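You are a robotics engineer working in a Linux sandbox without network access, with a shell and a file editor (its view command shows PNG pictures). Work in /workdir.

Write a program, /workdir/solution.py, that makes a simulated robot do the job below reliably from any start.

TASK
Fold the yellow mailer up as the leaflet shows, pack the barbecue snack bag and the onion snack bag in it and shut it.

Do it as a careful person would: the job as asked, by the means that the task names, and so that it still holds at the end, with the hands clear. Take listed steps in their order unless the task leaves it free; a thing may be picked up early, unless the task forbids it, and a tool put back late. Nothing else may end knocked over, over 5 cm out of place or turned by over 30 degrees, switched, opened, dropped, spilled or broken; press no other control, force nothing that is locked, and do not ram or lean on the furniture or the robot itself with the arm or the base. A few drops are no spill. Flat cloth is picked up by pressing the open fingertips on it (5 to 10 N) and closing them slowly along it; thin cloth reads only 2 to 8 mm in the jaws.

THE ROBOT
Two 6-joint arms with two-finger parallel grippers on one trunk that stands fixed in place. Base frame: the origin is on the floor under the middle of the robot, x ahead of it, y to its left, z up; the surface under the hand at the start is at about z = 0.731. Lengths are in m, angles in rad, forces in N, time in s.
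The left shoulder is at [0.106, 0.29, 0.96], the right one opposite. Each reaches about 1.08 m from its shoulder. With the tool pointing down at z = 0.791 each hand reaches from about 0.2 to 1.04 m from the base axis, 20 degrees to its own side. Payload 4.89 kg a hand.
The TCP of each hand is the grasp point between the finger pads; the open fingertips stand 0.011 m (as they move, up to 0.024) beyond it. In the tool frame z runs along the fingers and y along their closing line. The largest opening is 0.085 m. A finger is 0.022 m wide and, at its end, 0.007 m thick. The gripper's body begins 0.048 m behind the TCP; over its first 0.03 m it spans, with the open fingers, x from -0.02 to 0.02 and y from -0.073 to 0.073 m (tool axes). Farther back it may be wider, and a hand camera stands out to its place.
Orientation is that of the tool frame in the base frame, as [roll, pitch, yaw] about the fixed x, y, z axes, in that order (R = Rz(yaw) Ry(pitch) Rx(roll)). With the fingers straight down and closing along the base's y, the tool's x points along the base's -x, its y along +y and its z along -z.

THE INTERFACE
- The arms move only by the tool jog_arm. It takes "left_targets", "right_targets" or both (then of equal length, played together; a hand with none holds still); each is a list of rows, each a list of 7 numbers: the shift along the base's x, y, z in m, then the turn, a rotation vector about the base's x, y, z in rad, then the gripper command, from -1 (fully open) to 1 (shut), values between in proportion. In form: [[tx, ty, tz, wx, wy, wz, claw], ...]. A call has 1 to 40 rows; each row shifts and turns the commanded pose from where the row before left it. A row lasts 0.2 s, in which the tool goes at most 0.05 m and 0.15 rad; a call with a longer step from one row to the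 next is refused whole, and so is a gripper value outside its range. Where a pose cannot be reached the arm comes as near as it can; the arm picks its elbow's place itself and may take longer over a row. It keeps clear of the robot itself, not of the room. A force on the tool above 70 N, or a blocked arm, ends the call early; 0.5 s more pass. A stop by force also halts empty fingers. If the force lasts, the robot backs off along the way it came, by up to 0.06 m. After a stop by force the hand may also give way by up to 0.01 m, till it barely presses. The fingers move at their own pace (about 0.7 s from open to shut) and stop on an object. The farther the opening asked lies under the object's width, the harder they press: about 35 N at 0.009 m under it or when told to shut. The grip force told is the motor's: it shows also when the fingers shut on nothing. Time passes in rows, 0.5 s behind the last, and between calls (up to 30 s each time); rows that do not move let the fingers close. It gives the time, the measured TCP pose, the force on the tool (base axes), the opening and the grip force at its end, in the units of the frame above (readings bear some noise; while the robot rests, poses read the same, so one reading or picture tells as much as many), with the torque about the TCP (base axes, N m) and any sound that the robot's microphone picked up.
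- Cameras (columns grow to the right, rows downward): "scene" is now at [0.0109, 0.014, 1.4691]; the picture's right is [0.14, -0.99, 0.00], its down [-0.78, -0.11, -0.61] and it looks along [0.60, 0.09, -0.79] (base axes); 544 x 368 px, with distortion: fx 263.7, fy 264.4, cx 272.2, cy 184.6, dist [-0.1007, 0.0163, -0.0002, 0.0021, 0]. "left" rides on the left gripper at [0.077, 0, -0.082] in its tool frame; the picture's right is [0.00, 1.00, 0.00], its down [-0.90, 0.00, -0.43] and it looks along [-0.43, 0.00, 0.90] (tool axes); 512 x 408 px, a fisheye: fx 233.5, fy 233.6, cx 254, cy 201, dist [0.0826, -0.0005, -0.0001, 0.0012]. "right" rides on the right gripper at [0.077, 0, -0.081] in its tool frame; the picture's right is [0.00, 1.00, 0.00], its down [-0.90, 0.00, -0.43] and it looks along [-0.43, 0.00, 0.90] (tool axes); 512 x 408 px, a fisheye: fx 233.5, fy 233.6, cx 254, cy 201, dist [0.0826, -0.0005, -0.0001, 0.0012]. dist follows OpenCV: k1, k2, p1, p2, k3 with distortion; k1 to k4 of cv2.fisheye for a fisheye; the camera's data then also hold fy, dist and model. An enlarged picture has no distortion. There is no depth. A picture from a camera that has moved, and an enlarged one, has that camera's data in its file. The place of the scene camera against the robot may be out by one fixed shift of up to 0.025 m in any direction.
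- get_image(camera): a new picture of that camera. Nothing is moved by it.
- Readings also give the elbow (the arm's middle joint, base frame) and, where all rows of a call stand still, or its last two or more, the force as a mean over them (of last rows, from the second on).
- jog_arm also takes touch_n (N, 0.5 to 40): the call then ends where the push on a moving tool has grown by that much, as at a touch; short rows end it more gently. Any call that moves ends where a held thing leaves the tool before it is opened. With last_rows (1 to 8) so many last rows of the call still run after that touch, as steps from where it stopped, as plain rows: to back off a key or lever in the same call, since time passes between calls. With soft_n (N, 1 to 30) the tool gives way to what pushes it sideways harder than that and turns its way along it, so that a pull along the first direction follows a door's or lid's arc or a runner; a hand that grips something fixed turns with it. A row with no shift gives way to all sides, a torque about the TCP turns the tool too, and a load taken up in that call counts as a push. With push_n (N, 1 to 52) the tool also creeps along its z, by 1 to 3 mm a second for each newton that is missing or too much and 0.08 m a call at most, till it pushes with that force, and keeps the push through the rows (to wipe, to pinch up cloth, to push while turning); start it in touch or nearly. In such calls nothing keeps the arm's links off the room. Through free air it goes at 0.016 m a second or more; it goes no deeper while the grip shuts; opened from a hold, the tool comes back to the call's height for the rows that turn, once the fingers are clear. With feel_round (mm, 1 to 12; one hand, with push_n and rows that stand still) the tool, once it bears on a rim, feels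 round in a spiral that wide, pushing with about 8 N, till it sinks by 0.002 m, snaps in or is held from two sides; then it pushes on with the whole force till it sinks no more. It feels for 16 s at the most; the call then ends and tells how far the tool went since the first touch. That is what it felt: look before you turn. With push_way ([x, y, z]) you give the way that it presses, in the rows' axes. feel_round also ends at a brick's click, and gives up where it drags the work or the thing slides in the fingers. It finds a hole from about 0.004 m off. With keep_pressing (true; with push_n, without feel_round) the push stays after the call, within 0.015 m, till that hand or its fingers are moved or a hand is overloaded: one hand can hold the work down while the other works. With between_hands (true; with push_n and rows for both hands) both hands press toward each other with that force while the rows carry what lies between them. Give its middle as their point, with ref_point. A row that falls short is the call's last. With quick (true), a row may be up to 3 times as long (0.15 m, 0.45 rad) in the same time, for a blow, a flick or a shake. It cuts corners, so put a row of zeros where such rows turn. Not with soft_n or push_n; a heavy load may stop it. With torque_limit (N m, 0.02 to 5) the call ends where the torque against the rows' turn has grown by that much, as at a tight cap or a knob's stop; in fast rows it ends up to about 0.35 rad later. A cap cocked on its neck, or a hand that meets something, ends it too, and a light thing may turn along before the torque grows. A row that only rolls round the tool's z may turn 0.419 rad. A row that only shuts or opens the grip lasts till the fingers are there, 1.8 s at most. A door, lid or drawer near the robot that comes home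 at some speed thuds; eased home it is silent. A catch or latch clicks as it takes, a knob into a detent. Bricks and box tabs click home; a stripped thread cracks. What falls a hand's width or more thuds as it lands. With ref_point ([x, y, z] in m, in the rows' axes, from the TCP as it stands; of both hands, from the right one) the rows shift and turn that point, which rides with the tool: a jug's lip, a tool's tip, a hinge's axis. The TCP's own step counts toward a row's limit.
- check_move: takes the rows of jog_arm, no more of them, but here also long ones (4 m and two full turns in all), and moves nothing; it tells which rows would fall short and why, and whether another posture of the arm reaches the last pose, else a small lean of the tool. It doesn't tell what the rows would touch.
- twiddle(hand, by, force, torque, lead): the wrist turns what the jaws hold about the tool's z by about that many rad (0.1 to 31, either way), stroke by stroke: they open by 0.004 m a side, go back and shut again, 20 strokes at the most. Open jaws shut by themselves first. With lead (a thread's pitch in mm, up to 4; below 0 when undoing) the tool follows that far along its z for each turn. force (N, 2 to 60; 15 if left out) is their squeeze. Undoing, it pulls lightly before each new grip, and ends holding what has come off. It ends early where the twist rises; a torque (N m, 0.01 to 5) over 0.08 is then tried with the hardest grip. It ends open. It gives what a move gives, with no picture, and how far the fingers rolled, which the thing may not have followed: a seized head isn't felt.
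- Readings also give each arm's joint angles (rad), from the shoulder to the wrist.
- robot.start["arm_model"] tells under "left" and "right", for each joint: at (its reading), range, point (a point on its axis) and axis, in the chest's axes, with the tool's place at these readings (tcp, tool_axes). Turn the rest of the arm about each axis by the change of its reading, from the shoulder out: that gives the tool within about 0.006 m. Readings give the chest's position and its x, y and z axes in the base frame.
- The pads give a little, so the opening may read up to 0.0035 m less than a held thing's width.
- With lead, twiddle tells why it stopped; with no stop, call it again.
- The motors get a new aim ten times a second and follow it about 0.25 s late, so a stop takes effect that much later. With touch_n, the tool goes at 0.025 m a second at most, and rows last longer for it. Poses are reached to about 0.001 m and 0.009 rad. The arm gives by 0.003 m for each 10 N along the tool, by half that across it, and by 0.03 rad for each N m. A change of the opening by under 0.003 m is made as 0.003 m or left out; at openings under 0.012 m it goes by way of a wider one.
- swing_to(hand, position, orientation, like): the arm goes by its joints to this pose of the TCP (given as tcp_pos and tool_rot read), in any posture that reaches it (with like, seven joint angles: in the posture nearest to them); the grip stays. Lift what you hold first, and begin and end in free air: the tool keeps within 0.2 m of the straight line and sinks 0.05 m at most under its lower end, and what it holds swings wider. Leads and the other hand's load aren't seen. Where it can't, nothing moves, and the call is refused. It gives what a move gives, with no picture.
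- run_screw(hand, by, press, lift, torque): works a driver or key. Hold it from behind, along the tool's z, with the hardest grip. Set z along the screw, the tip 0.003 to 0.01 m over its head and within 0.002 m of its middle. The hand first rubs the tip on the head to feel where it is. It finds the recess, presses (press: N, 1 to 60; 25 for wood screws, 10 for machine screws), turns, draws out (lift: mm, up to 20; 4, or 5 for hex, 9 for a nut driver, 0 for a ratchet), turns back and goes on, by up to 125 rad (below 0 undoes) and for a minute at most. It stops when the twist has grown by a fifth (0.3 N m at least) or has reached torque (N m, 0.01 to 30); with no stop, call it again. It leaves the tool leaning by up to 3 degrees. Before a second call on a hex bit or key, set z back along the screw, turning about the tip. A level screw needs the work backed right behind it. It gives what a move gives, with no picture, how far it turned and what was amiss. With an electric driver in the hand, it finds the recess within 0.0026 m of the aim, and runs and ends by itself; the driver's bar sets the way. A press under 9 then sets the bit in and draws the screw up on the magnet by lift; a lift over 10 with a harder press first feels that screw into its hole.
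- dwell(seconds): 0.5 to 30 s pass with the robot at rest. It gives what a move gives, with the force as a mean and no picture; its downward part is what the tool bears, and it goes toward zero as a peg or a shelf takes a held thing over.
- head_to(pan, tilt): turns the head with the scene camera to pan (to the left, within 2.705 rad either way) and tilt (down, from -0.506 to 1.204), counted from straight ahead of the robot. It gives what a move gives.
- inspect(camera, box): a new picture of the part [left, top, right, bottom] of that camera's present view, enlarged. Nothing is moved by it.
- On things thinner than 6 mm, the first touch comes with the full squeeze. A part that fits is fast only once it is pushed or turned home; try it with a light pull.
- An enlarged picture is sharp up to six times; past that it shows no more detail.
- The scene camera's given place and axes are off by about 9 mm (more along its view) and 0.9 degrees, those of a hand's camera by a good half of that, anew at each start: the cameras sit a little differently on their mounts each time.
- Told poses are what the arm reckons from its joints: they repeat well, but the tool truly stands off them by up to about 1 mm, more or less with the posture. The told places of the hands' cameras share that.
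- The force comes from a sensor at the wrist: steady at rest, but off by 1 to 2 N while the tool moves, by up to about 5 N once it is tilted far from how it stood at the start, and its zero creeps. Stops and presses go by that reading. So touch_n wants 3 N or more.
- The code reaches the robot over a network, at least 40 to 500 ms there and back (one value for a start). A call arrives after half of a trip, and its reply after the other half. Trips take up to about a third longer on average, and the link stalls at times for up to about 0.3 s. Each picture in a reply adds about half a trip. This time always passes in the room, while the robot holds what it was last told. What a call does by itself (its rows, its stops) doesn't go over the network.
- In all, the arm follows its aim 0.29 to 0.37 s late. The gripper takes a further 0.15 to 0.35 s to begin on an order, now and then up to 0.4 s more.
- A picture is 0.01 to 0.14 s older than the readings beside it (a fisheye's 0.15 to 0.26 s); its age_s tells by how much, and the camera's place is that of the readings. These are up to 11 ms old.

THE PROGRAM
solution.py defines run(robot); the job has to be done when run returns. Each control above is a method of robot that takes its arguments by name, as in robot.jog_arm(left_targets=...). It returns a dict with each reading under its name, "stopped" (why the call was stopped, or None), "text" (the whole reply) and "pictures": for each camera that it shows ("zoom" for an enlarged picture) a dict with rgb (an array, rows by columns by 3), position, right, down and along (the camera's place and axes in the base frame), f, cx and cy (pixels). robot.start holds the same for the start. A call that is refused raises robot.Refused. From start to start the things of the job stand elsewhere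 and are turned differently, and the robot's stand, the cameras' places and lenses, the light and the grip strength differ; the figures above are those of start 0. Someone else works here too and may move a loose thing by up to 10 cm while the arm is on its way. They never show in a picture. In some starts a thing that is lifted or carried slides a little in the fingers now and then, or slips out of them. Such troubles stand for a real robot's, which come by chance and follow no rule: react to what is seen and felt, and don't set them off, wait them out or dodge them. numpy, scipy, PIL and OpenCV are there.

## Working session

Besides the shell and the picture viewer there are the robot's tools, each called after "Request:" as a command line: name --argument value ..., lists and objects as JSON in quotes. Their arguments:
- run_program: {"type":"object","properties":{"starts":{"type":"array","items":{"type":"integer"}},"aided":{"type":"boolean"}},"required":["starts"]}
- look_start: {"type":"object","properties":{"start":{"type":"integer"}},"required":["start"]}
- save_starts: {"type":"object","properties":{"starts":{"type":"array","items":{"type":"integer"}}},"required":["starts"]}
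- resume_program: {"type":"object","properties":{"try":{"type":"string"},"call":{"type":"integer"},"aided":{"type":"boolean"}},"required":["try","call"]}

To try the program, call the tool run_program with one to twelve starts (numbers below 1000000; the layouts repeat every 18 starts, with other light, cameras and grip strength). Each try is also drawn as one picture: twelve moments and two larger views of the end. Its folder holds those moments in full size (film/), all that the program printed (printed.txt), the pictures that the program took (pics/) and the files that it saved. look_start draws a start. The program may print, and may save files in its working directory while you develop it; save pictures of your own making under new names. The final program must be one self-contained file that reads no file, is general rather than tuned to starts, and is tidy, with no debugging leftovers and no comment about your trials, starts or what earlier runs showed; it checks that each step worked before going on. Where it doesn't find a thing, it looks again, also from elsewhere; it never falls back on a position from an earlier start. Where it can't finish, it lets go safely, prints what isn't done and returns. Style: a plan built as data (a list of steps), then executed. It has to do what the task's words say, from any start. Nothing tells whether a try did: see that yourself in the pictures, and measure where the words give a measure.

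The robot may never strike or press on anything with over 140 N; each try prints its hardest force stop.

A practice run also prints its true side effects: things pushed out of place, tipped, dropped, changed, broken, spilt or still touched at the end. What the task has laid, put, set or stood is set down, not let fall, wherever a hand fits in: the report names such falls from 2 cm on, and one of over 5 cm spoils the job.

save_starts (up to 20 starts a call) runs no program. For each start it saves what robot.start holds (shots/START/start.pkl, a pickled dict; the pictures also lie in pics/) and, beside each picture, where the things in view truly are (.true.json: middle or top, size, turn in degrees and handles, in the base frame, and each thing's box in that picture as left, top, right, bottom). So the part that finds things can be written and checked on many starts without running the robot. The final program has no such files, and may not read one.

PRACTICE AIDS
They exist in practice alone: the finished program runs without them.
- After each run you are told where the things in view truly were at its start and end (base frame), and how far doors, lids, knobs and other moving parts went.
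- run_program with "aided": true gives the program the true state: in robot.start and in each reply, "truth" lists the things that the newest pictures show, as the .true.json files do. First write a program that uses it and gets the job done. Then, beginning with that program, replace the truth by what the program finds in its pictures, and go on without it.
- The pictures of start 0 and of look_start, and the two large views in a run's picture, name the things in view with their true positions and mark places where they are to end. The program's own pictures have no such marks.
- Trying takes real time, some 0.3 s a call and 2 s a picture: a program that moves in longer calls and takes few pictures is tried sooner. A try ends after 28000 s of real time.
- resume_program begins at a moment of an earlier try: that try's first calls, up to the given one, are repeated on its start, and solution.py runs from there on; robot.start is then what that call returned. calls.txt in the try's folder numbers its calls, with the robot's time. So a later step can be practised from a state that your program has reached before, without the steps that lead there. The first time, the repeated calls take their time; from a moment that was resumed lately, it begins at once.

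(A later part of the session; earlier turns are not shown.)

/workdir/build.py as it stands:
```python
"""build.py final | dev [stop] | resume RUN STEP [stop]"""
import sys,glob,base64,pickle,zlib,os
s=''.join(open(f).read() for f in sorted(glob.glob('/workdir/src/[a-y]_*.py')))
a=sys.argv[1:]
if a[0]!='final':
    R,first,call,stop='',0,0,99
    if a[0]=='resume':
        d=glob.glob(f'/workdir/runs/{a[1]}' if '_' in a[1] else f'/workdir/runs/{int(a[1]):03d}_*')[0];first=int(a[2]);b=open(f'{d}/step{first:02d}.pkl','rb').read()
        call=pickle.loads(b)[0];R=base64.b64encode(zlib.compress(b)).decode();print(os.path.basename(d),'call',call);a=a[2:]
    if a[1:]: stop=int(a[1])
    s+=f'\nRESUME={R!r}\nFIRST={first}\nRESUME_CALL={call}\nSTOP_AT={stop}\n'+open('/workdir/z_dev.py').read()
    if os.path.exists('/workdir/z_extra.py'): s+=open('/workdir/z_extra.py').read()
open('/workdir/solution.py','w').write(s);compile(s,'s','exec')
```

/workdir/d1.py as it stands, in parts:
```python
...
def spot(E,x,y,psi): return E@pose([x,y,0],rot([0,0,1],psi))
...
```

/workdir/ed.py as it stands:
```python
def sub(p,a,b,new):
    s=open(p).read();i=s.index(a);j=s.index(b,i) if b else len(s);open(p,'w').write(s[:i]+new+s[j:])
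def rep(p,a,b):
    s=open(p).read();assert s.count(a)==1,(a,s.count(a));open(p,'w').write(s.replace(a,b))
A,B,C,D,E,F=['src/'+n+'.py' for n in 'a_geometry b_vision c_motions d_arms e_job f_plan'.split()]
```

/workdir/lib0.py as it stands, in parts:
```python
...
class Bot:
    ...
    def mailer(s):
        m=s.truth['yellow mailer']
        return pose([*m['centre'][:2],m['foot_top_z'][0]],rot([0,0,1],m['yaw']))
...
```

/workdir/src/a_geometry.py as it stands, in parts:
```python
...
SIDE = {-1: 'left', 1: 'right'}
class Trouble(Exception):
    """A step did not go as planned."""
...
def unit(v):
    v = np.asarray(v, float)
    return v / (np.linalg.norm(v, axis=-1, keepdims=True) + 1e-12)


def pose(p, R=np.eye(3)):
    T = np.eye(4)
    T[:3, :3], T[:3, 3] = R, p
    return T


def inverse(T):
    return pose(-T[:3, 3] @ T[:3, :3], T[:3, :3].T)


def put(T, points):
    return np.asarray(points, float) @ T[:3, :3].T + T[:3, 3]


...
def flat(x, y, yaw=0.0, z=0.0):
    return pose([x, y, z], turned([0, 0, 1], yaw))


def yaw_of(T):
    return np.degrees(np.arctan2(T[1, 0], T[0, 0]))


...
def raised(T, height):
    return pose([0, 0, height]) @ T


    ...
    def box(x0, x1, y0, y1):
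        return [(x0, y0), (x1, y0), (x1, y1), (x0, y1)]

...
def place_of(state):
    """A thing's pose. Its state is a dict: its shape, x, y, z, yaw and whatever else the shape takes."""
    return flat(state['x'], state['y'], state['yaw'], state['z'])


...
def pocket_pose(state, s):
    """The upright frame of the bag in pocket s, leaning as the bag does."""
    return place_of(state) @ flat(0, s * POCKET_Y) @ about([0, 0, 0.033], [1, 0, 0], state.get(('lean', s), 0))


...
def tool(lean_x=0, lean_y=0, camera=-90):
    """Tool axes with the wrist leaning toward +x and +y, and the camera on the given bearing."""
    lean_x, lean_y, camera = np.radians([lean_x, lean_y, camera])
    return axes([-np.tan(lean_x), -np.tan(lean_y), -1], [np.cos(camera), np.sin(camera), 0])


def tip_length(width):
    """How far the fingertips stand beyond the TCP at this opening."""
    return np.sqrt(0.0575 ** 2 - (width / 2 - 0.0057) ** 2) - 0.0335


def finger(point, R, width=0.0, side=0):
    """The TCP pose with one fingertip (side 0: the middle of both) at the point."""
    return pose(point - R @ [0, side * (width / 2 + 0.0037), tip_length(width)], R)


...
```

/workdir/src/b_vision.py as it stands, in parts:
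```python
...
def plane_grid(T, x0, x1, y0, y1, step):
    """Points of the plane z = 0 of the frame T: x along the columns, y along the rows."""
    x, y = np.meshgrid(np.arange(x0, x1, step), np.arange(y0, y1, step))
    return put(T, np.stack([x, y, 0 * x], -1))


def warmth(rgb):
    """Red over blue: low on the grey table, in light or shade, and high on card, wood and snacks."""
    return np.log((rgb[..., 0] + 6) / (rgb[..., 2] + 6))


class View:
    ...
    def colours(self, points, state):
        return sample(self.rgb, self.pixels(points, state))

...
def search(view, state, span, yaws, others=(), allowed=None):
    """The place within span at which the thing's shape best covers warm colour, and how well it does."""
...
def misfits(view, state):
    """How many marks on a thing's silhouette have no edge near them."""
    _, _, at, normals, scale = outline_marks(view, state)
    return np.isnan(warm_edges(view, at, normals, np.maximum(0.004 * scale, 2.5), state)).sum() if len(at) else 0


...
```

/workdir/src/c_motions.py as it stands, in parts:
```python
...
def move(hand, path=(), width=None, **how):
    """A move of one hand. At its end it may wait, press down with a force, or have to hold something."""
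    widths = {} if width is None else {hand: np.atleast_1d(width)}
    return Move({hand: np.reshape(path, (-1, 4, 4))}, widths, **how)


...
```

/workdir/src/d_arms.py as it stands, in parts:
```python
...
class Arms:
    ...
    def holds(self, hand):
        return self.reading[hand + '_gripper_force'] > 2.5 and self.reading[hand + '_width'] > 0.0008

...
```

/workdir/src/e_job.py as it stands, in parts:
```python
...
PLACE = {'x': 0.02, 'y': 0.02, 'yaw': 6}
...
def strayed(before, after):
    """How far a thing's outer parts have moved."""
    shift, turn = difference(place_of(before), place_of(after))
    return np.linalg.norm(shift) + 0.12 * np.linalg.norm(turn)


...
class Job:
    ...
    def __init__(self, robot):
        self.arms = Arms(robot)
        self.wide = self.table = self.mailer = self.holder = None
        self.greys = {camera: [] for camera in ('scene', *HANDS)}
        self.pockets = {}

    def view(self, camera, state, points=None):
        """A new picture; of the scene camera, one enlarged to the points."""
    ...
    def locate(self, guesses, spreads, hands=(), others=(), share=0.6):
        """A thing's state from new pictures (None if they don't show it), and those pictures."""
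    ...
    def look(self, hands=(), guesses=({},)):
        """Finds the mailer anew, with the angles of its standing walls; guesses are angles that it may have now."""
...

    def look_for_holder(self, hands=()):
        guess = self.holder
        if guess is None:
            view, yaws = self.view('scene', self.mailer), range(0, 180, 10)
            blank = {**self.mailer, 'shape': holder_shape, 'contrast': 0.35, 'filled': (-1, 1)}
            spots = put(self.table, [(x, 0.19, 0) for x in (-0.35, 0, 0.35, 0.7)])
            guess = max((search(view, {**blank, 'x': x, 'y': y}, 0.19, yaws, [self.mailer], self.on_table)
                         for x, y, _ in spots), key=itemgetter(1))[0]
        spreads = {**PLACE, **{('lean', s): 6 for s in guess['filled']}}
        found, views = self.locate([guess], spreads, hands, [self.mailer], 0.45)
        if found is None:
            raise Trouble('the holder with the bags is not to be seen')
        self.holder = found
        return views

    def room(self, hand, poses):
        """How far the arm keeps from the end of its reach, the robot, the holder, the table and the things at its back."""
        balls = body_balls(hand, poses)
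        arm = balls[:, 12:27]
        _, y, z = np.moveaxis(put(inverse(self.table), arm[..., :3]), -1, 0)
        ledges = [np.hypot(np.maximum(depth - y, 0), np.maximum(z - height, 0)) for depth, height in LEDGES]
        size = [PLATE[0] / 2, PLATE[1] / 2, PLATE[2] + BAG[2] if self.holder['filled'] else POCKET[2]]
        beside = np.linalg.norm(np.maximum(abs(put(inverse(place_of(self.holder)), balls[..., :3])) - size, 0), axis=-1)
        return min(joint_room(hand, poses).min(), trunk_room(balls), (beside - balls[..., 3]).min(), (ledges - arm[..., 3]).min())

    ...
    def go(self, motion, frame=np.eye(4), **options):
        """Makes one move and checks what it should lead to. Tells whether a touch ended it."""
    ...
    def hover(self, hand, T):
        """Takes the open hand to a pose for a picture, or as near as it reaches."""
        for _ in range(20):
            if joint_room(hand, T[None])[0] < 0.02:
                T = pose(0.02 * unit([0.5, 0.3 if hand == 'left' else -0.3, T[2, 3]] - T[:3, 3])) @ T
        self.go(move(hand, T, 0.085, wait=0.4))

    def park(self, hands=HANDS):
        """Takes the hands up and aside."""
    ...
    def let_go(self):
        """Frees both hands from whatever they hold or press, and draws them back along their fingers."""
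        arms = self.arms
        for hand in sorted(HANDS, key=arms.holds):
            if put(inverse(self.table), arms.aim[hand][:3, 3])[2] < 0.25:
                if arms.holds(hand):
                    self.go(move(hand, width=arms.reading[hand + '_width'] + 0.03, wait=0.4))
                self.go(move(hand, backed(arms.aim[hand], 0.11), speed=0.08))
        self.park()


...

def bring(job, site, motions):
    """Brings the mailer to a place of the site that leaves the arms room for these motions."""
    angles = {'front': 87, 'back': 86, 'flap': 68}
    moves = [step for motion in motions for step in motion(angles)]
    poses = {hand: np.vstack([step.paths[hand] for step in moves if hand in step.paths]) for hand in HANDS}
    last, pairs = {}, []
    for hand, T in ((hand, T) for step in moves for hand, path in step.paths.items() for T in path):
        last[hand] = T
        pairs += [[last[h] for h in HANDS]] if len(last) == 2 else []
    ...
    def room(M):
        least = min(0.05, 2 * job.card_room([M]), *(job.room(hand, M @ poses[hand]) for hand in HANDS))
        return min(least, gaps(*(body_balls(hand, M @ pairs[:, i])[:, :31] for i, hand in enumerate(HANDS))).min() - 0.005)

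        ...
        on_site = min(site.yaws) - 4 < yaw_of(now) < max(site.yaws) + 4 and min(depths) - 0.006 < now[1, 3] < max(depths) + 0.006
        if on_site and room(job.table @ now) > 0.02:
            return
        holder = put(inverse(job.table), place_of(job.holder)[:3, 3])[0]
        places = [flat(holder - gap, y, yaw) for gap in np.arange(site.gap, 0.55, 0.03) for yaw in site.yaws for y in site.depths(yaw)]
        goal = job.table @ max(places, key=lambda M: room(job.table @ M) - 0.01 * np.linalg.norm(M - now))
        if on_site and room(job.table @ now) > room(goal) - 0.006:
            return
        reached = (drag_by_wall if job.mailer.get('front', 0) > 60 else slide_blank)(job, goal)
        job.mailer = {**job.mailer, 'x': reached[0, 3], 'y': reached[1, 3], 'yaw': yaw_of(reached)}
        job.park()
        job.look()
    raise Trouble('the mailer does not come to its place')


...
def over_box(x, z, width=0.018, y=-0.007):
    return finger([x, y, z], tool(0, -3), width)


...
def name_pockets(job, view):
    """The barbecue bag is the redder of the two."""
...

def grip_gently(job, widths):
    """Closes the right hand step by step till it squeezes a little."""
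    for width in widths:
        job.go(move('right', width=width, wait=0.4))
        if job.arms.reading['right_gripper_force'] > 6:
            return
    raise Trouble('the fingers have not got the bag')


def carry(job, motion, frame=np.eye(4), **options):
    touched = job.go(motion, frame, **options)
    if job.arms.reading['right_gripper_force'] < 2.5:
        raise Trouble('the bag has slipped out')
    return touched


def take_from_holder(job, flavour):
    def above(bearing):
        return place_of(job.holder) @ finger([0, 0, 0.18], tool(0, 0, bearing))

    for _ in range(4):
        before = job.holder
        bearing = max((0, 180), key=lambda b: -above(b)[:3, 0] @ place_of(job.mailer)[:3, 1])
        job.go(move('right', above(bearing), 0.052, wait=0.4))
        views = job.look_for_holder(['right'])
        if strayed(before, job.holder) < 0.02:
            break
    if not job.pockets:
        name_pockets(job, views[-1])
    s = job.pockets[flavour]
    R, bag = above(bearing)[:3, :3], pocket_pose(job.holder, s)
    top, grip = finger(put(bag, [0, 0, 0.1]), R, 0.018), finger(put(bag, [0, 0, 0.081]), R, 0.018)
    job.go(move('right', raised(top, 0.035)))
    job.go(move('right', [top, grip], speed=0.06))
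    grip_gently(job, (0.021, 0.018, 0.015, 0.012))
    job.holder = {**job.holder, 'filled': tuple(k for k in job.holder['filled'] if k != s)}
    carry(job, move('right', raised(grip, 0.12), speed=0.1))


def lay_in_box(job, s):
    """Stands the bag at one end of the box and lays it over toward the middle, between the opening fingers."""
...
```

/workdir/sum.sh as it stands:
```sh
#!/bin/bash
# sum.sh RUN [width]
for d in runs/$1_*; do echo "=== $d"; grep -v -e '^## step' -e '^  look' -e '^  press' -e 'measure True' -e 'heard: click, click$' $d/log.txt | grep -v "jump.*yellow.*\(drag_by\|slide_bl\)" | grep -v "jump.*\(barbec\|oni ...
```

View /workdir/pics/m.png

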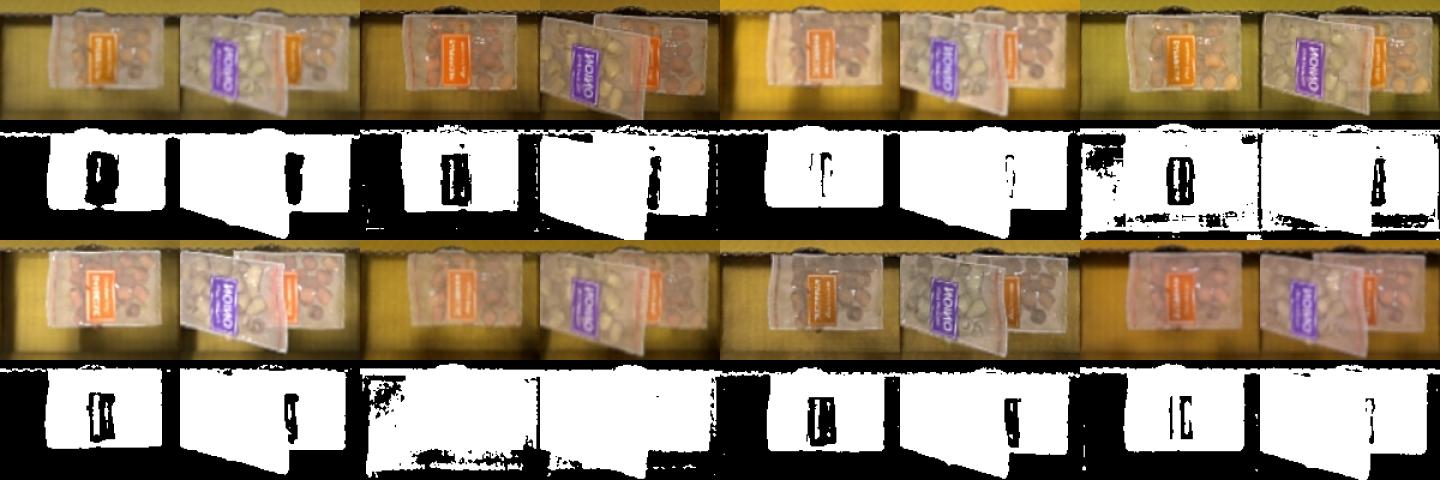

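```bash
cd /workdir && python3 - <<'EOF'
exec(open('ed.py').read())
sub(E,"    def look_for_holder","    def room(",'''    def spot(self, views, thing, places, others):
        """Where a thing, turned any way, shows best round these places."""
        return max((search(view, {**self.mailer, **thing, 'x': x, 'y': y}, 0.19, range(0, 180, 10), others, self.on_table)
                    for view in views for x, y, _ in places), key=itemgetter(1))[0]

    def look_for_holder(self, hands=(), guesses=({},)):
        if self.holder is None:
            thing = {'shape': holder_shape, 'contrast': 0.35, 'filled': (-1, 1)}
            places = put(self.table, [(x, 0.19, 0) for x in (-0.35, 0, 0.35, 0.7)])
            self.holder = self.spot([self.view('scene', self.mailer)], thing, places, [self.mailer])
        spreads = {**PLACE, **{('lean', s): 6 for s in SIDE}}
        found, views = self.locate([{**self.holder, **guess} for guess in guesses], spreads, hands, [self.mailer], 0.45)
        if found is None:
            raise Trouble('the holder with the bags is not to be seen')
        self.holder = found
        return views

''')
rep(E,"""        self.wide = self.table = self.mailer = self.holder = None
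""","""        self.wide = self.table = self.mailer = self.holder = None
""")
rep(E,"""        self.pockets = {}

""","""        self.pockets, self.filling = {}, 0.0
        self.put_down = self.lost_at = None

""")
rep(E,"                if arms.holds(hand):\n","                if arms.holds(hand) and not (hand == 'right' and self.put_down):\n")
rep(E,"Frees both hands from whatever they hold or press,","Frees both hands from the card that they hold or press,")
sub(E,"def grip_gently",None,'''def grip_gently(job, widths):
    """Closes the right hand step by step. Tells whether it has come to squeeze a little."""
    for width in widths:
        job.go(move('right', width=width, wait=0.4))
        if job.arms.reading['right_gripper_force'] > 6:
            return True
    return False


def carry(job, motion, frame=np.eye(4), **options):
    """A move with a bag in the right hand. Tells whether a touch ended it."""
    start = job.arms.aim['right'][:3, 3]
    touched = job.go(motion, frame, **options)
    if not job.arms.holds('right'):
        job.put_down, job.lost_at = None, [start, job.arms.aim['right'][:3, 3]]
        raise Trouble('the bag has slipped out')
    return touched


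def in_pocket(job, view, s):
    """Whether a bag stands up from pocket s."""
    return misfits(view, {**job.holder, 'filled': (*job.holder['filled'], s)}) < misfits(view, job.holder)


def take_from_holder(job, flavour):
    """Takes the bag by its top. Tells whether it was in its pocket."""
    def above(bearing):
        return place_of(job.holder) @ finger([0, 0, 0.18], tool(0, 0, bearing))

    for _ in range(4):
        before = job.holder
        bearing = max((0, 180), key=lambda b: -above(b)[:3, 0] @ place_of(job.mailer)[:3, 1])
        job.go(move('right', above(bearing), 0.052))
        scene, close = job.look_for_holder(['right'])
        if strayed(before, job.holder) < 0.02:
            break
    if not job.pockets:
        name_pockets(job, close)
    s = job.pockets[flavour]
    if s not in job.holder['filled']:
        if not in_pocket(job, scene, s):
            return False
        job.look_for_holder(['right'], [{'filled': (*job.holder['filled'], s)}])
    R, bag = above(bearing)[:3, :3], pocket_pose(job.holder, s)
    top, grip = finger(put(bag, [0, 0, 0.1]), R, 0.018), finger(put(bag, [0, 0, 0.081]), R, 0.018)
    job.go(move('right', raised(top, 0.03)))
    if job.go(move('right', [top, grip], speed=0.025), touch_n=5) or not grip_gently(job, (0.021, 0.018, 0.015, 0.012)):
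        raise Trouble('the fingers have not got the bag')
    job.holder = {**job.holder, 'filled': tuple(k for k in job.holder['filled'] if k != s)}
    job.put_down = lay_over
    carry(job, move('right', raised(grip, 0.12), speed=0.1))
    return True


def find_fallen_bag(job):
    """Looks for the bag round where it was lost, first from aside and then from right above."""
    thing, others = {'shape': lying_bag_shape, 'contrast': 0.25}, [job.mailer, job.holder]
    job.park(['right'])
    region = np.vstack([plane_grid(flat(x, y, 0, job.mailer['z']), -0.2, 0.21, -0.2, 0.21, 0.2)[::2, ::2].reshape(-1, 3) for x, y, _ in job.lost_at])
    bag = job.spot([job.view(camera, job.mailer, region) for camera in ('scene', 'right')], thing, job.lost_at, others)
    away = put(inverse(job.table), place_of(job.mailer)[:3, 3]) - put(inverse(job.table), place_of(bag)[:3, 3])
    if np.linalg.norm(away) < 0.22:
        shift_mailer(job, pose(job.table[:3, 0] * (np.copysign(0.24, away[0]) - away[0])) @ place_of(job.mailer))
    job.hover('right', pose(put(place_of(bag), [0, 0, 0.19]), job.table[:3, :3] @ tool()))
    bag = job.locate([bag], {**PLACE, 'z': 0.01}, ['right'], [job.mailer, job.holder], 0.35)[0]
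    if bag is None:
        raise Trouble('the fallen bag is not to be seen')
    job.lost_at = [place_of(bag)[:3, 3]]
    return place_of(bag)


def take_from_table(job):
    """Takes a fallen bag by its long edges; where the holder is in the way, rakes it clear instead."""
    bag = find_fallen_bag(job)
    grip = min((bag @ finger([0, 0, 0.003], tool(0, 0, bearing), 0.048) for bearing in (-90, 90)),
               key=lambda T: T[:3, 0] @ place_of(job.mailer)[:3, 1])
    job.go(move('right', [raised(grip, 0.16), raised(grip, 0.12)], 0.08))
    if job.go(move('right', grip, speed=0.025), touch_n=4):
        grip = raised(job.arms.aim['right'], 0.003)
        raked = pose(0.06 * unit((bag - place_of(job.holder))[:3, 3] * [1, 1, 0])) @ grip
        job.go(move('right', [grip, raked, raised(raked, 0.12)], speed=0.05))
        raise Trouble('the fingers had no room beside the bag')
    if not grip_gently(job, np.arange(0.06, 0.038, -0.003)):
        raise Trouble('the fingers have not got the bag')
    job.put_down = set_down
    carry(job, move('right', raised(grip, 0.16), speed=0.1))


def carry_to_box(job, x):
    """Carries the bag round the standing lid to over the box."""
    for _ in range(4):
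        before = job.mailer
        now = put(inverse(place_of(before)), job.arms.aim['right'][:3, 3])
        way = [over_box(max(now[0], 0.24), 0.2, y=now[1]), over_box(0.24, 0.2, y=-0.03)] if now[1] > 0 else []
        carry(job, move('right', [*way, over_box(0.1, 0.2, y=-0.03), over_box(x, 0.18, y=-0.02)]), place_of(before))
        job.look(['right'])
        if strayed(before, job.mailer) < 0.012:
            return place_of(job.mailer)
    raise Trouble('the mailer does not stay put')


def lay_over(job, s):
    """Stands the bag at end s of the box and lays it over toward the middle, between the opening fingers."""
    M = carry_to_box(job, s * 0.056)
    carry(job, move('right', over_box(s * 0.056, 0.15), speed=0.08), M)
    carry(job, move('right', over_box(s * 0.056, 0.055), speed=0.025), M, touch_n=3)
    height = put(inverse(M) @ job.arms.aim['right'], [0, 0, tip_length(0.018)])[2]
    if height > 0.115:
        raise Trouble('the bag has met the rim')
    job.put_down, job.lost_at = None, [M[:3, 3]]
    rows, low = np.linspace((s * 0.056, height, 0.024), (s * 0.02, 0.052, 0.07), 12), 0.04 - s * 0.004
    job.go(move('right', [over_box(*row) for row in rows], rows[:, 2]), M)
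    job.go(move('right', [over_box(s * 0.012, low, 0.07), over_box(-s * 0.008, low, 0.07)], speed=0.03), M)
    job.go(move('right', over_box(-s * 0.008, 0.12, 0.07, -0.015), speed=0.1), M)


def set_down(job, s):
    """Lowers a bag that is held by its edges into the box, crosswise."""
    M = carry_to_box(job, s * 0.008)
    carry(job, move('right', over_box(s * 0.008, 0.1, 0.048, 0), speed=0.08), M)
    carry(job, move('right', over_box(s * 0.008, 0.005, 0.048, 0.001), speed=0.025), M, touch_n=3)
    if put(inverse(M) @ job.arms.aim['right'], [0, 0, tip_length(0.048)])[2] > 0.045:
        raise Trouble('the bag has met the rim')
    job.put_down, job.lost_at = None, [M[:3, 3]]
    job.go(move('right', width=0.07, wait=0.4))
    job.go(move('right', over_box(0, 0.12, 0.07, -0.01), speed=0.06), M)


def box_is_fuller(job):
    """Looks into the box, and tells whether pale film covers more of its floor than before."""
    job.go(move('right', over_box(0, 0.15, 0.07, -0.03), 0.07), place_of(job.mailer))
    view = job.look(['right'])[-1]
    floor = plane_grid(raised(place_of(job.mailer), 0.02), -0.075, 0.075, -0.05, 0.05, 0.002)
    warm = warmth(view.colours(floor, job.mailer)) - view.grey
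    filling = np.mean(warm < 0.6 * np.percentile(warm, 85))
    if filling < max(0.2, job.filling + 0.07):
        return False
    job.filling = filling
    return True


def pack(job, step):
    """Packs the bag from wherever it is: in its pocket, in the hand or, after a slip, on the table."""
    if not job.put_down:
        if job.lost_at and box_is_fuller(job):
            job.lost_at = None
            return
        job.park(['right'])
        if not take_from_holder(job, step.goal):
            take_from_table(job)
            job.park(['right'])
            bring(job, step.site, step.motions)
    job.put_down(job, 1 if step.goal == 'barbecue' else -1)
    if not box_is_fuller(job):
        raise Trouble('the bag is not to be seen in the box')
    job.lost_at = None


''')
rep(E,"""        reached = (drag_by_wall if job.mailer.get('front', 0) > 60 else slide_blank)(job, goal)
        job.mailer = {**job.mailer, 'x': reached[0, 3], 'y': reached[1, 3], 'yaw': yaw_of(reached)}
        job.park()
        job.look()
""","""        shift_mailer(job, goal)
""")
rep(E,"def bring(job",'''def shift_mailer(job, goal):
    reached = (drag_by_wall if job.mailer.get('front', 0) > 60 else slide_blank)(job, goal)
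    job.mailer = {**job.mailer, 'x': reached[0, 3], 'y': reached[1, 3], 'yaw': yaw_of(reached)}
    job.park()
    job.look()


def bring(job''')
EOF
sed -i 's/lay_in/lay_over\\|set_down/' sum.sh; python3 build.py dev
```

```text
(no output)
```

Request:
run_program --starts '[28,39]' --aided true

```text
start 28: the program ran to its end; ended at 132 s after 77 calls; force stops 0; side effects: none; picture: runs/053_start28/film.png
truly, at the start (base frame, m): yellow mailer middle [0.619, 0.138, 0.73], turned 148.0 degrees; barbecue snack bag middle [0.681, -0.176, 0.796], turned 123.0 degrees; yellow mailer inside top [0.617, 0.134, 0.731], turned 148.0 degrees; onion snack bag middle [0.625, -0.211, 0.796], turned 123.0 degrees; bag spout middle [0.8, -0.33, 0.762], turned -88.0 degrees; yellow mailer right front ear middle [0.575, 0.272, 0.73], turned to -0.0 degrees (shut 90.0, open 0.0); yellow mailer right outer wall middle [0.516, 0.203, 0.73], turned to -0.0 degrees (shut 90.0, open 0.0); yellow mailer right wall top middle [0.483, 0.223, 0.73], turned to -0.0 degrees (shut 90.0, open 0.0); spacer sleeve middle [0.858, -0.398, 0.797], turned -88.0 degrees; yellow mailer right inner wall middle [0.451, 0.243, 0.73], turned to 0.0 degrees (shut 90.0, open 0.0); yellow mailer front wall middle [0.668, 0.215, 0.73], turned to 0.0 degrees (shut 90.0, open 0.0); wooden bag holder middle [0.653, -0.194, 0.753], turned 123.0 degrees; yellow mailer right back ear middle [0.479, 0.119, 0.73], turned to 0.0 degrees (shut 90.0, open 0.0); yellow mailer back wall middle [0.57, 0.06, 0.73], turned to -0.0 degrees (shut 90.0, open 0.0); yellow mailer left front ear middle [0.759, 0.157, 0.73], turned to -0.0 degrees (shut 90.0, open 0.0); ring arm middle [0.782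, -0.528, 0.737], turned 2.0 degrees
truly, at the end (base frame, m): yellow mailer middle [0.538, 0.249, 0.73], turned 177.0 degrees; barbecue snack bag middle [0.681, -0.176, 0.796], turned 123.0 degrees; yellow mailer inside top [0.538, 0.245, 0.731], turned 177.0 degrees; onion snack bag middle [0.625, -0.211, 0.796], turned 123.0 degrees; yellow mailer tuck flap middle [0.525, -0.021, 0.73], turned to 0.0 degrees (shut 90.0, open 0.0); wooden bag holder middle [0.653, -0.194, 0.753], turned 123.0 degrees; yellow mailer right front ear middle [0.434, 0.345, 0.73], turned to 0.0 degrees (shut 90.0, open 0.0); yellow mailer lid middle [0.529, 0.067, 0.73], turned to 0.0 degrees (shut 90.0, open 0.0); yellow mailer right lid wing middle [0.424, 0.071, 0.73], turned to 0.0 degrees (shut 90.0, open 0.0); yellow mailer front wall middle [0.542, 0.341, 0.73], turned to 0.0 degrees (shut 90.0, open 0.0); yellow mailer left lid wing middle [0.634, 0.061, 0.73], turned to 0.0 degrees (shut 90.0, open 0.0); yellow mailer left front ear middle [0.65, 0.334, 0.73], turned to 0.0 degrees (shut 90.0, open 0.0); yellow mailer right outer wall middle [0.416, 0.255, 0.73], turned to -0.0 degrees (shut 90.0, open 0.0); yellow mailer back wall middle [0.533, 0.157, 0.73], turned to -0.0 degrees (shut 90.0, open 0.0); yellow mailer right wall top middle [0.378, 0.257, 0.73], turned to 0.0 degrees (shut 90.0, open 0.0); yellow mailer right back ear middle [0.425, 0.164, 0.73], turned to 0.0 degrees (shut 90.0, open 0.0)
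truly, parts that move: yellow mailer right front ear turns from 90 (shut) to 0 (open) degrees: -0 at the start, -0 to -0 on the way, 0 at the end; yellow mailer right outer wall turns from 90 (shut) to 0 (open) degrees: -0 at the start, -0 to -0 on the way, -0 at the end; yellow mailer right wall top turns from 90 (shut) to 0 (open) degrees: -0 at the start, -0 to -0 on the way, 0 at the end; yellow mailer right inner wall turns from 90 (shut) to 0 (open) degrees: 0 at the start, 0 to 0 on the way, 0 at the end; yellow mailer front wall turns from 90 (shut) to 0 (open) degrees: 0 at the start, 0 to 0 on the way, 0 at the end; yellow mailer right back ear turns from 90 (shut) to 0 (open) degrees: 0 at the start, 0 to 0 on the way, 0 at the end; yellow mailer back wall turns from 90 (shut) to 0 (open) degrees: -0 at the start, -0 to -0 on the way, -0 at the end; yellow mailer left front ear turns from 90 (shut) to 0 (open) degrees: -0 at the start, -0 to -0 on the way, 0 at the end
raise the front wall: the mailer is not to be seen in the shape it should have
raise the front wall: the mailer is not to be seen in the shape it should have
raise the front wall: the mailer is not to be seen in the shape it should have
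raise the front wall: the mailer is not to be seen in the shape it should have
Not done: raise the front wall; raise the back wall; fold the left front ear in; fold the left back ear in; fold the right front ear in; fold the right back ear in; roll the right side wall in and lock it; roll the left side wall in and lock it; pack the barbecue snack bag; pack the onion snack bag; fold the right wing in; fold the tuck flap over; fold the left wing in; shut the lid

start 39: the program ran to its end; ended at 753 s after 376 calls; force stops 0; side effects: order onion was dropped, not set down; onion snack bag was let fall 11 cm into its place; picture: runs/053_start39/film.png
truly, at the start (base frame, m): yellow mailer middle [0.744, -0.02, 0.723], turned -153.0 degrees; barbecue snack bag middle [0.598, -0.313, 0.789], turned -88.0 degrees; yellow mailer inside top [0.746, -0.024, 0.724], turned -153.0 degrees; onion snack bag middle [0.664, -0.31, 0.789], turned -88.0 degrees; wooden bag holder middle [0.631, -0.312, 0.746], turned -88.0 degrees; bag spout middle [0.777, -0.511, 0.755], turned -103.0 degrees; yellow mailer right front ear middle [0.607, 0.011, 0.723], turned to -0.0 degrees (shut 90.0, open 0.0); yellow mailer front wall middle [0.702, 0.061, 0.723], turned to 0.0 degrees (shut 90.0, open 0.0); yellow mailer right lid wing middle [0.734, -0.231, 0.723], turned to 0.0 degrees (shut 90.0, open 0.0); spacer sleeve middle [0.816, -0.592, 0.79], turned -103.0 degrees; yellow mailer right inner wall middle [0.568, -0.11, 0.723], turned to 0.0 degrees (shut 90.0, open 0.0); yellow mailer right back ear middle [0.689, -0.15, 0.723], turned to 0.0 degrees (shut 90.0, open 0.0); ring arm middle [0.709, -0.698, 0.73], turned -13.0 degrees; yellow mailer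 right outer wall middle [0.636, -0.076, 0.723], turned to -0.0 degrees (shut 90.0, open 0.0); yellow mailer right wall top middle [0.601, -0.093, 0.723], turned to 0.0 degrees (shut 90.0, open 0.0); yellow mailer left front ear middle [0.8, 0.11, 0.723], turned to -0.0 degrees (shut 90.0, open 0.0)
truly, at the end (base frame, m): yellow mailer middle [0.682, 0.141, 0.723], turned -87.0 degrees; wooden bag holder middle [0.631, -0.312, 0.746], turned -88.0 degrees; yellow mailer left wall top middle [0.677, 0.224, 0.795], turned to 88.8 degrees (shut 90.0, open 0.0); yellow mailer left outer wall middle [0.677, 0.226, 0.759], turned to 89.6 degrees (shut 90.0, open 0.0); yellow mailer left lid wing middle [0.678, 0.217, 0.766], turned to 92.3 degrees (shut 90.0, open 0.0); yellow mailer left inner wall middle [0.677, 0.221, 0.76], turned to 90.6 degrees (shut 90.0, open 0.0); yellow mailer left front ear middle [0.646, 0.222, 0.758], turned to 89.5 degrees (shut 90.0, open 0.0); yellow mailer lid middle [0.682, 0.141, 0.793], turned to 91.1 degrees (shut 90.0, open 0.0); yellow mailer back wall middle [0.737, 0.144, 0.759], turned to 91.0 degrees (shut 90.0, open 0.0); bag spout middle [0.777, -0.511, 0.755], turned -103.0 degrees; yellow mailer tuck flap middle [0.627, 0.137, 0.758], turned to 88.5 degrees (shut 90.0, open 0.0); yellow mailer front wall middle [0.625, 0.137, 0.759], turned to 89.3 degrees (shut 90.0, open 0.0); yellow mailer right wall top middle [0.687, 0.057, 0.795], turned to 89.0 degrees (shut 90.0, open 0.0); yellow mailer right front ear middle [0.655, 0.055, 0.758], turned to 89.5 degrees (shut 90.0, open 0.0); yellow mailer right outer wall middle [0.687, 0.055, 0.759], turned to 89.6 degrees (shut 90.0, open 0.0); yellow mailer right inner wall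 middle [0.687, 0.06, 0.76], turned to 90.4 degrees (shut 90.0, open 0.0)
truly, parts that move: yellow mailer right front ear turns from 90 (shut) to 0 (open) degrees: -0 at the start, -27.7 to 143 on the way, 89.5 at the end; yellow mailer front wall turns from 90 (shut) to 0 (open) degrees: 0 at the start, 0 to 150.2 on the way, 89.3 at the end; yellow mailer right lid wing turns from 90 (shut) to 0 (open) degrees: 0 at the start, -0.1 to 157.3 on the way, 92.4 at the end; yellow mailer right inner wall turns from 90 (shut) to 0 (open) degrees: 0 at the start, 0 to 103 on the way, 90.4 at the end; yellow mailer right back ear turns from 90 (shut) to 0 (open) degrees: 0 at the start, -14 to 155.5 on the way, 90 at the end; yellow mailer right outer wall turns from 90 (shut) to 0 (open) degrees: -0 at the start, -0 to 90.3 on the way, 89.6 at the end; yellow mailer right wall top turns from 90 (shut) to 0 (open) degrees: 0 at the start, -0.1 to 100.4 on the way, 89 at the end; yellow mailer left front ear turns from 90 (shut) to 0 (open) degrees: -0 at the start, -27.7 to 149.3 on the way, 89.5 at the end
pack the onion snack bag: the bag has slipped out
The mailer is folded up, packed and shut.
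```

```bash
cd /workdir && ./sum.sh 053; grep -h press runs/053*/log.txt; grep -h -B1 -A1 slide_bl runs/053*/log.txt | cut -c1-100
```

```text
=== runs/053_start28
TROUBLE 38 the mailer is not to be seen in the shape it should have ['bring', 'shift_mailer', 'slide_blank', 'act', 'look']
  measure False front=-1/0.0 LfrontE=1/0.0 RfrontE=0/0.0
TROUBLE 49 the mailer is not to be seen in the shape it should have ['bring', 'shift_mailer', 'slide_blank', 'act', 'look']
  measure False front=-1/0.0 LfrontE=1/0.0 RfrontE=1/0.0
TROUBLE 60 the mailer is not to be seen in the shape it should have ['bring', 'shift_mailer', 'slide_blank', 'act', 'look']
  measure False front=-1/0.0 LfrontE=1/0.0 RfrontE=1/0.0
TROUBLE 71 the mailer is not to be seen in the shape it should have ['bring', 'shift_mailer', 'slide_blank', 'act', 'look']
END t=132 
BAGS ('bar', array([-164.,  417.,   67.]), -54, 0) ('oni', array([-110.,  455.,   67.]), -54, 0)
  look 38 t=66 mailer LOST 90/155 moved 0.0 err 1.6 -0.1 0.4 yaw 0.2 
  look 49 t=84 mailer LOST 90/157 moved 0.0 err 1.3 0.1 0.4 yaw 0.2 
  look 60 t=104 mailer LOST 91/158 moved 0.0 err 1.3 0.1 0.4 yaw 0.2 
  look 71 t=123 mailer LOST 89/157 moved 0.0 err 1.3 0.1 0.4 yaw 0.2 
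=== runs/053_start39
     jump 191 yellow [0.002 0.001 0.017] to [0.699, 0.23, 0.74] -87.0 8 ['perform', 'perform', 'fold_and_lock', 'act']
     jump 194 yellow [-0.001 -0.001 -0.016] to [0.698, 0.23, 0.723] -87.0 0 ['perform', 'perform', 'fold_and_lock', 'act']
     jump 223 yellow [-0.001 -0.001  0.012] to [0.696, 0.228, 0.735] -88.0 8 ['perform', 'perform', 'fold_and_lock', 'act']
     jump 226 yellow [ 0.     0.001 -0.012] to [0.696, 0.229, 0.723] -88.0 0 ['perform', 'perform', 'fold_and_lock', 'act']
     > 291 F [0.6, 1.1] w 0.036 0.0172 heard: thud stopped in row 16 (right hand): the held thing left the tool; the commanded pose is now the measured one
TROUBLE 292 the bag has slipped out ['pack', 'lay_over', 'carry_to_box', 'carry']
END t=752 back=91 front=89 LbackE=90 LfrontE=90 Linner=91 Lwing=92 Louter=90 Ltop=89 lid=91 RbackE=90 RfrontE=90 Rinner=90 Rwing=92 Router=90 Rtop=89 flap=88
BAGS ('bar', array([12., -8., 14.]), -89, 90) ('oni', array([ 24., -20.,  40.]), -90, 90)
  press left 14.3 -> 17.2 of 18.6 dz -1.5
  press left 11.0 -> 16.0 of 18.1 dz -2.5
  press right 6.4 -> 12.2 of 13.1 dz -3.4
  press left 6.1 -> 11.7 of 13.0 dz -2.5
  press right 6.3 -> 9.6 of 11.4 dz -3.3
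  press left 1.2 -> 4.3 of 6.0 dz -2.6
  look 27 t=47 mailer  188/271 moved 0.1 err 1.4 -0.4 0.4 yaw -0.0 
     jump 31 yellow [-0.081  0.111  0.   ] to [0.538, 0.249, 0.73] 177.0 0 ['perform', 'bring', 'shi
  look 34 t=61 mailer  250/314 moved 52.2 err 1.6 -0.1 0.4 yaw 0.2 
  look 38 t=66 mailer LOST 90/155 moved 0.0 err 1.6 -0.1 0.4 yaw 0.2 
TROUBLE 38 the mailer is not to be seen in the shape it should have ['bring', 'shift_mailer', 'slide
  look 45 t=76 mailer  248/312 267/288 284/294 moved 0.5 err 1.3 0.1 0.4 yaw 0.2 front=-1 | 
--
  look 49 t=84 mailer LOST 90/157 moved 0.0 err 1.3 0.1 0.4 yaw 0.2 
TROUBLE 49 the mailer is not to be seen in the shape it should have ['bring', 'shift_mailer', 'slide
  look 56 t=94 mailer  249/311 269/293 284/295 moved 0.1 err 1.3 0.1 0.4 yaw 0.2 front=-1 | 
--
  look 60 t=104 mailer LOST 91/158 moved 0.0 err 1.3 0.1 0.4 yaw 0.2 
TROUBLE 60 the mailer is not to be seen in the shape it should have ['bring', 'shift_mailer', 'slide
  look 67 t=114 mailer  248/311 264/289 281/292 moved 0.1 err 1.3 0.1 0.4 yaw 0.2 front=-1 | 
--
  look 71 t=123 mailer LOST 89/157 moved 0.0 err 1.3 0.1 0.4 yaw 0.2 
TROUBLE 71 the mailer is not to be seen in the shape it should have ['bring', 'shift_mailer', 'slide
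END t=132 
--
  look 27 t=49 mailer  197/197 moved 0.3 err -0.1 -0.3 0.9 yaw -0.1 
     jump 31 yellow [-0.033 -0.001  0.   ] to [0.711, -0.021, 0.723] -128.0 0 ['perform', 'bring', '
  look 36 t=65 mailer  374/374 moved 118.9 err -0.7 0.1 0.9 yaw -0.3 
  look 38 t=69 mailer  290/290 moved 0.1 err -0.6 0.0 0.9 yaw -0.3 
     jump 42 yellow [-0.056  0.029  0.   ] to [0.655, 0.008, 0.723] -102.0 0 ['perform', 'bring', 's
  look 45 t=82 mailer  308/308 moved 6.1 err 0.6 -0.2 0.9 yaw -0.3 
```

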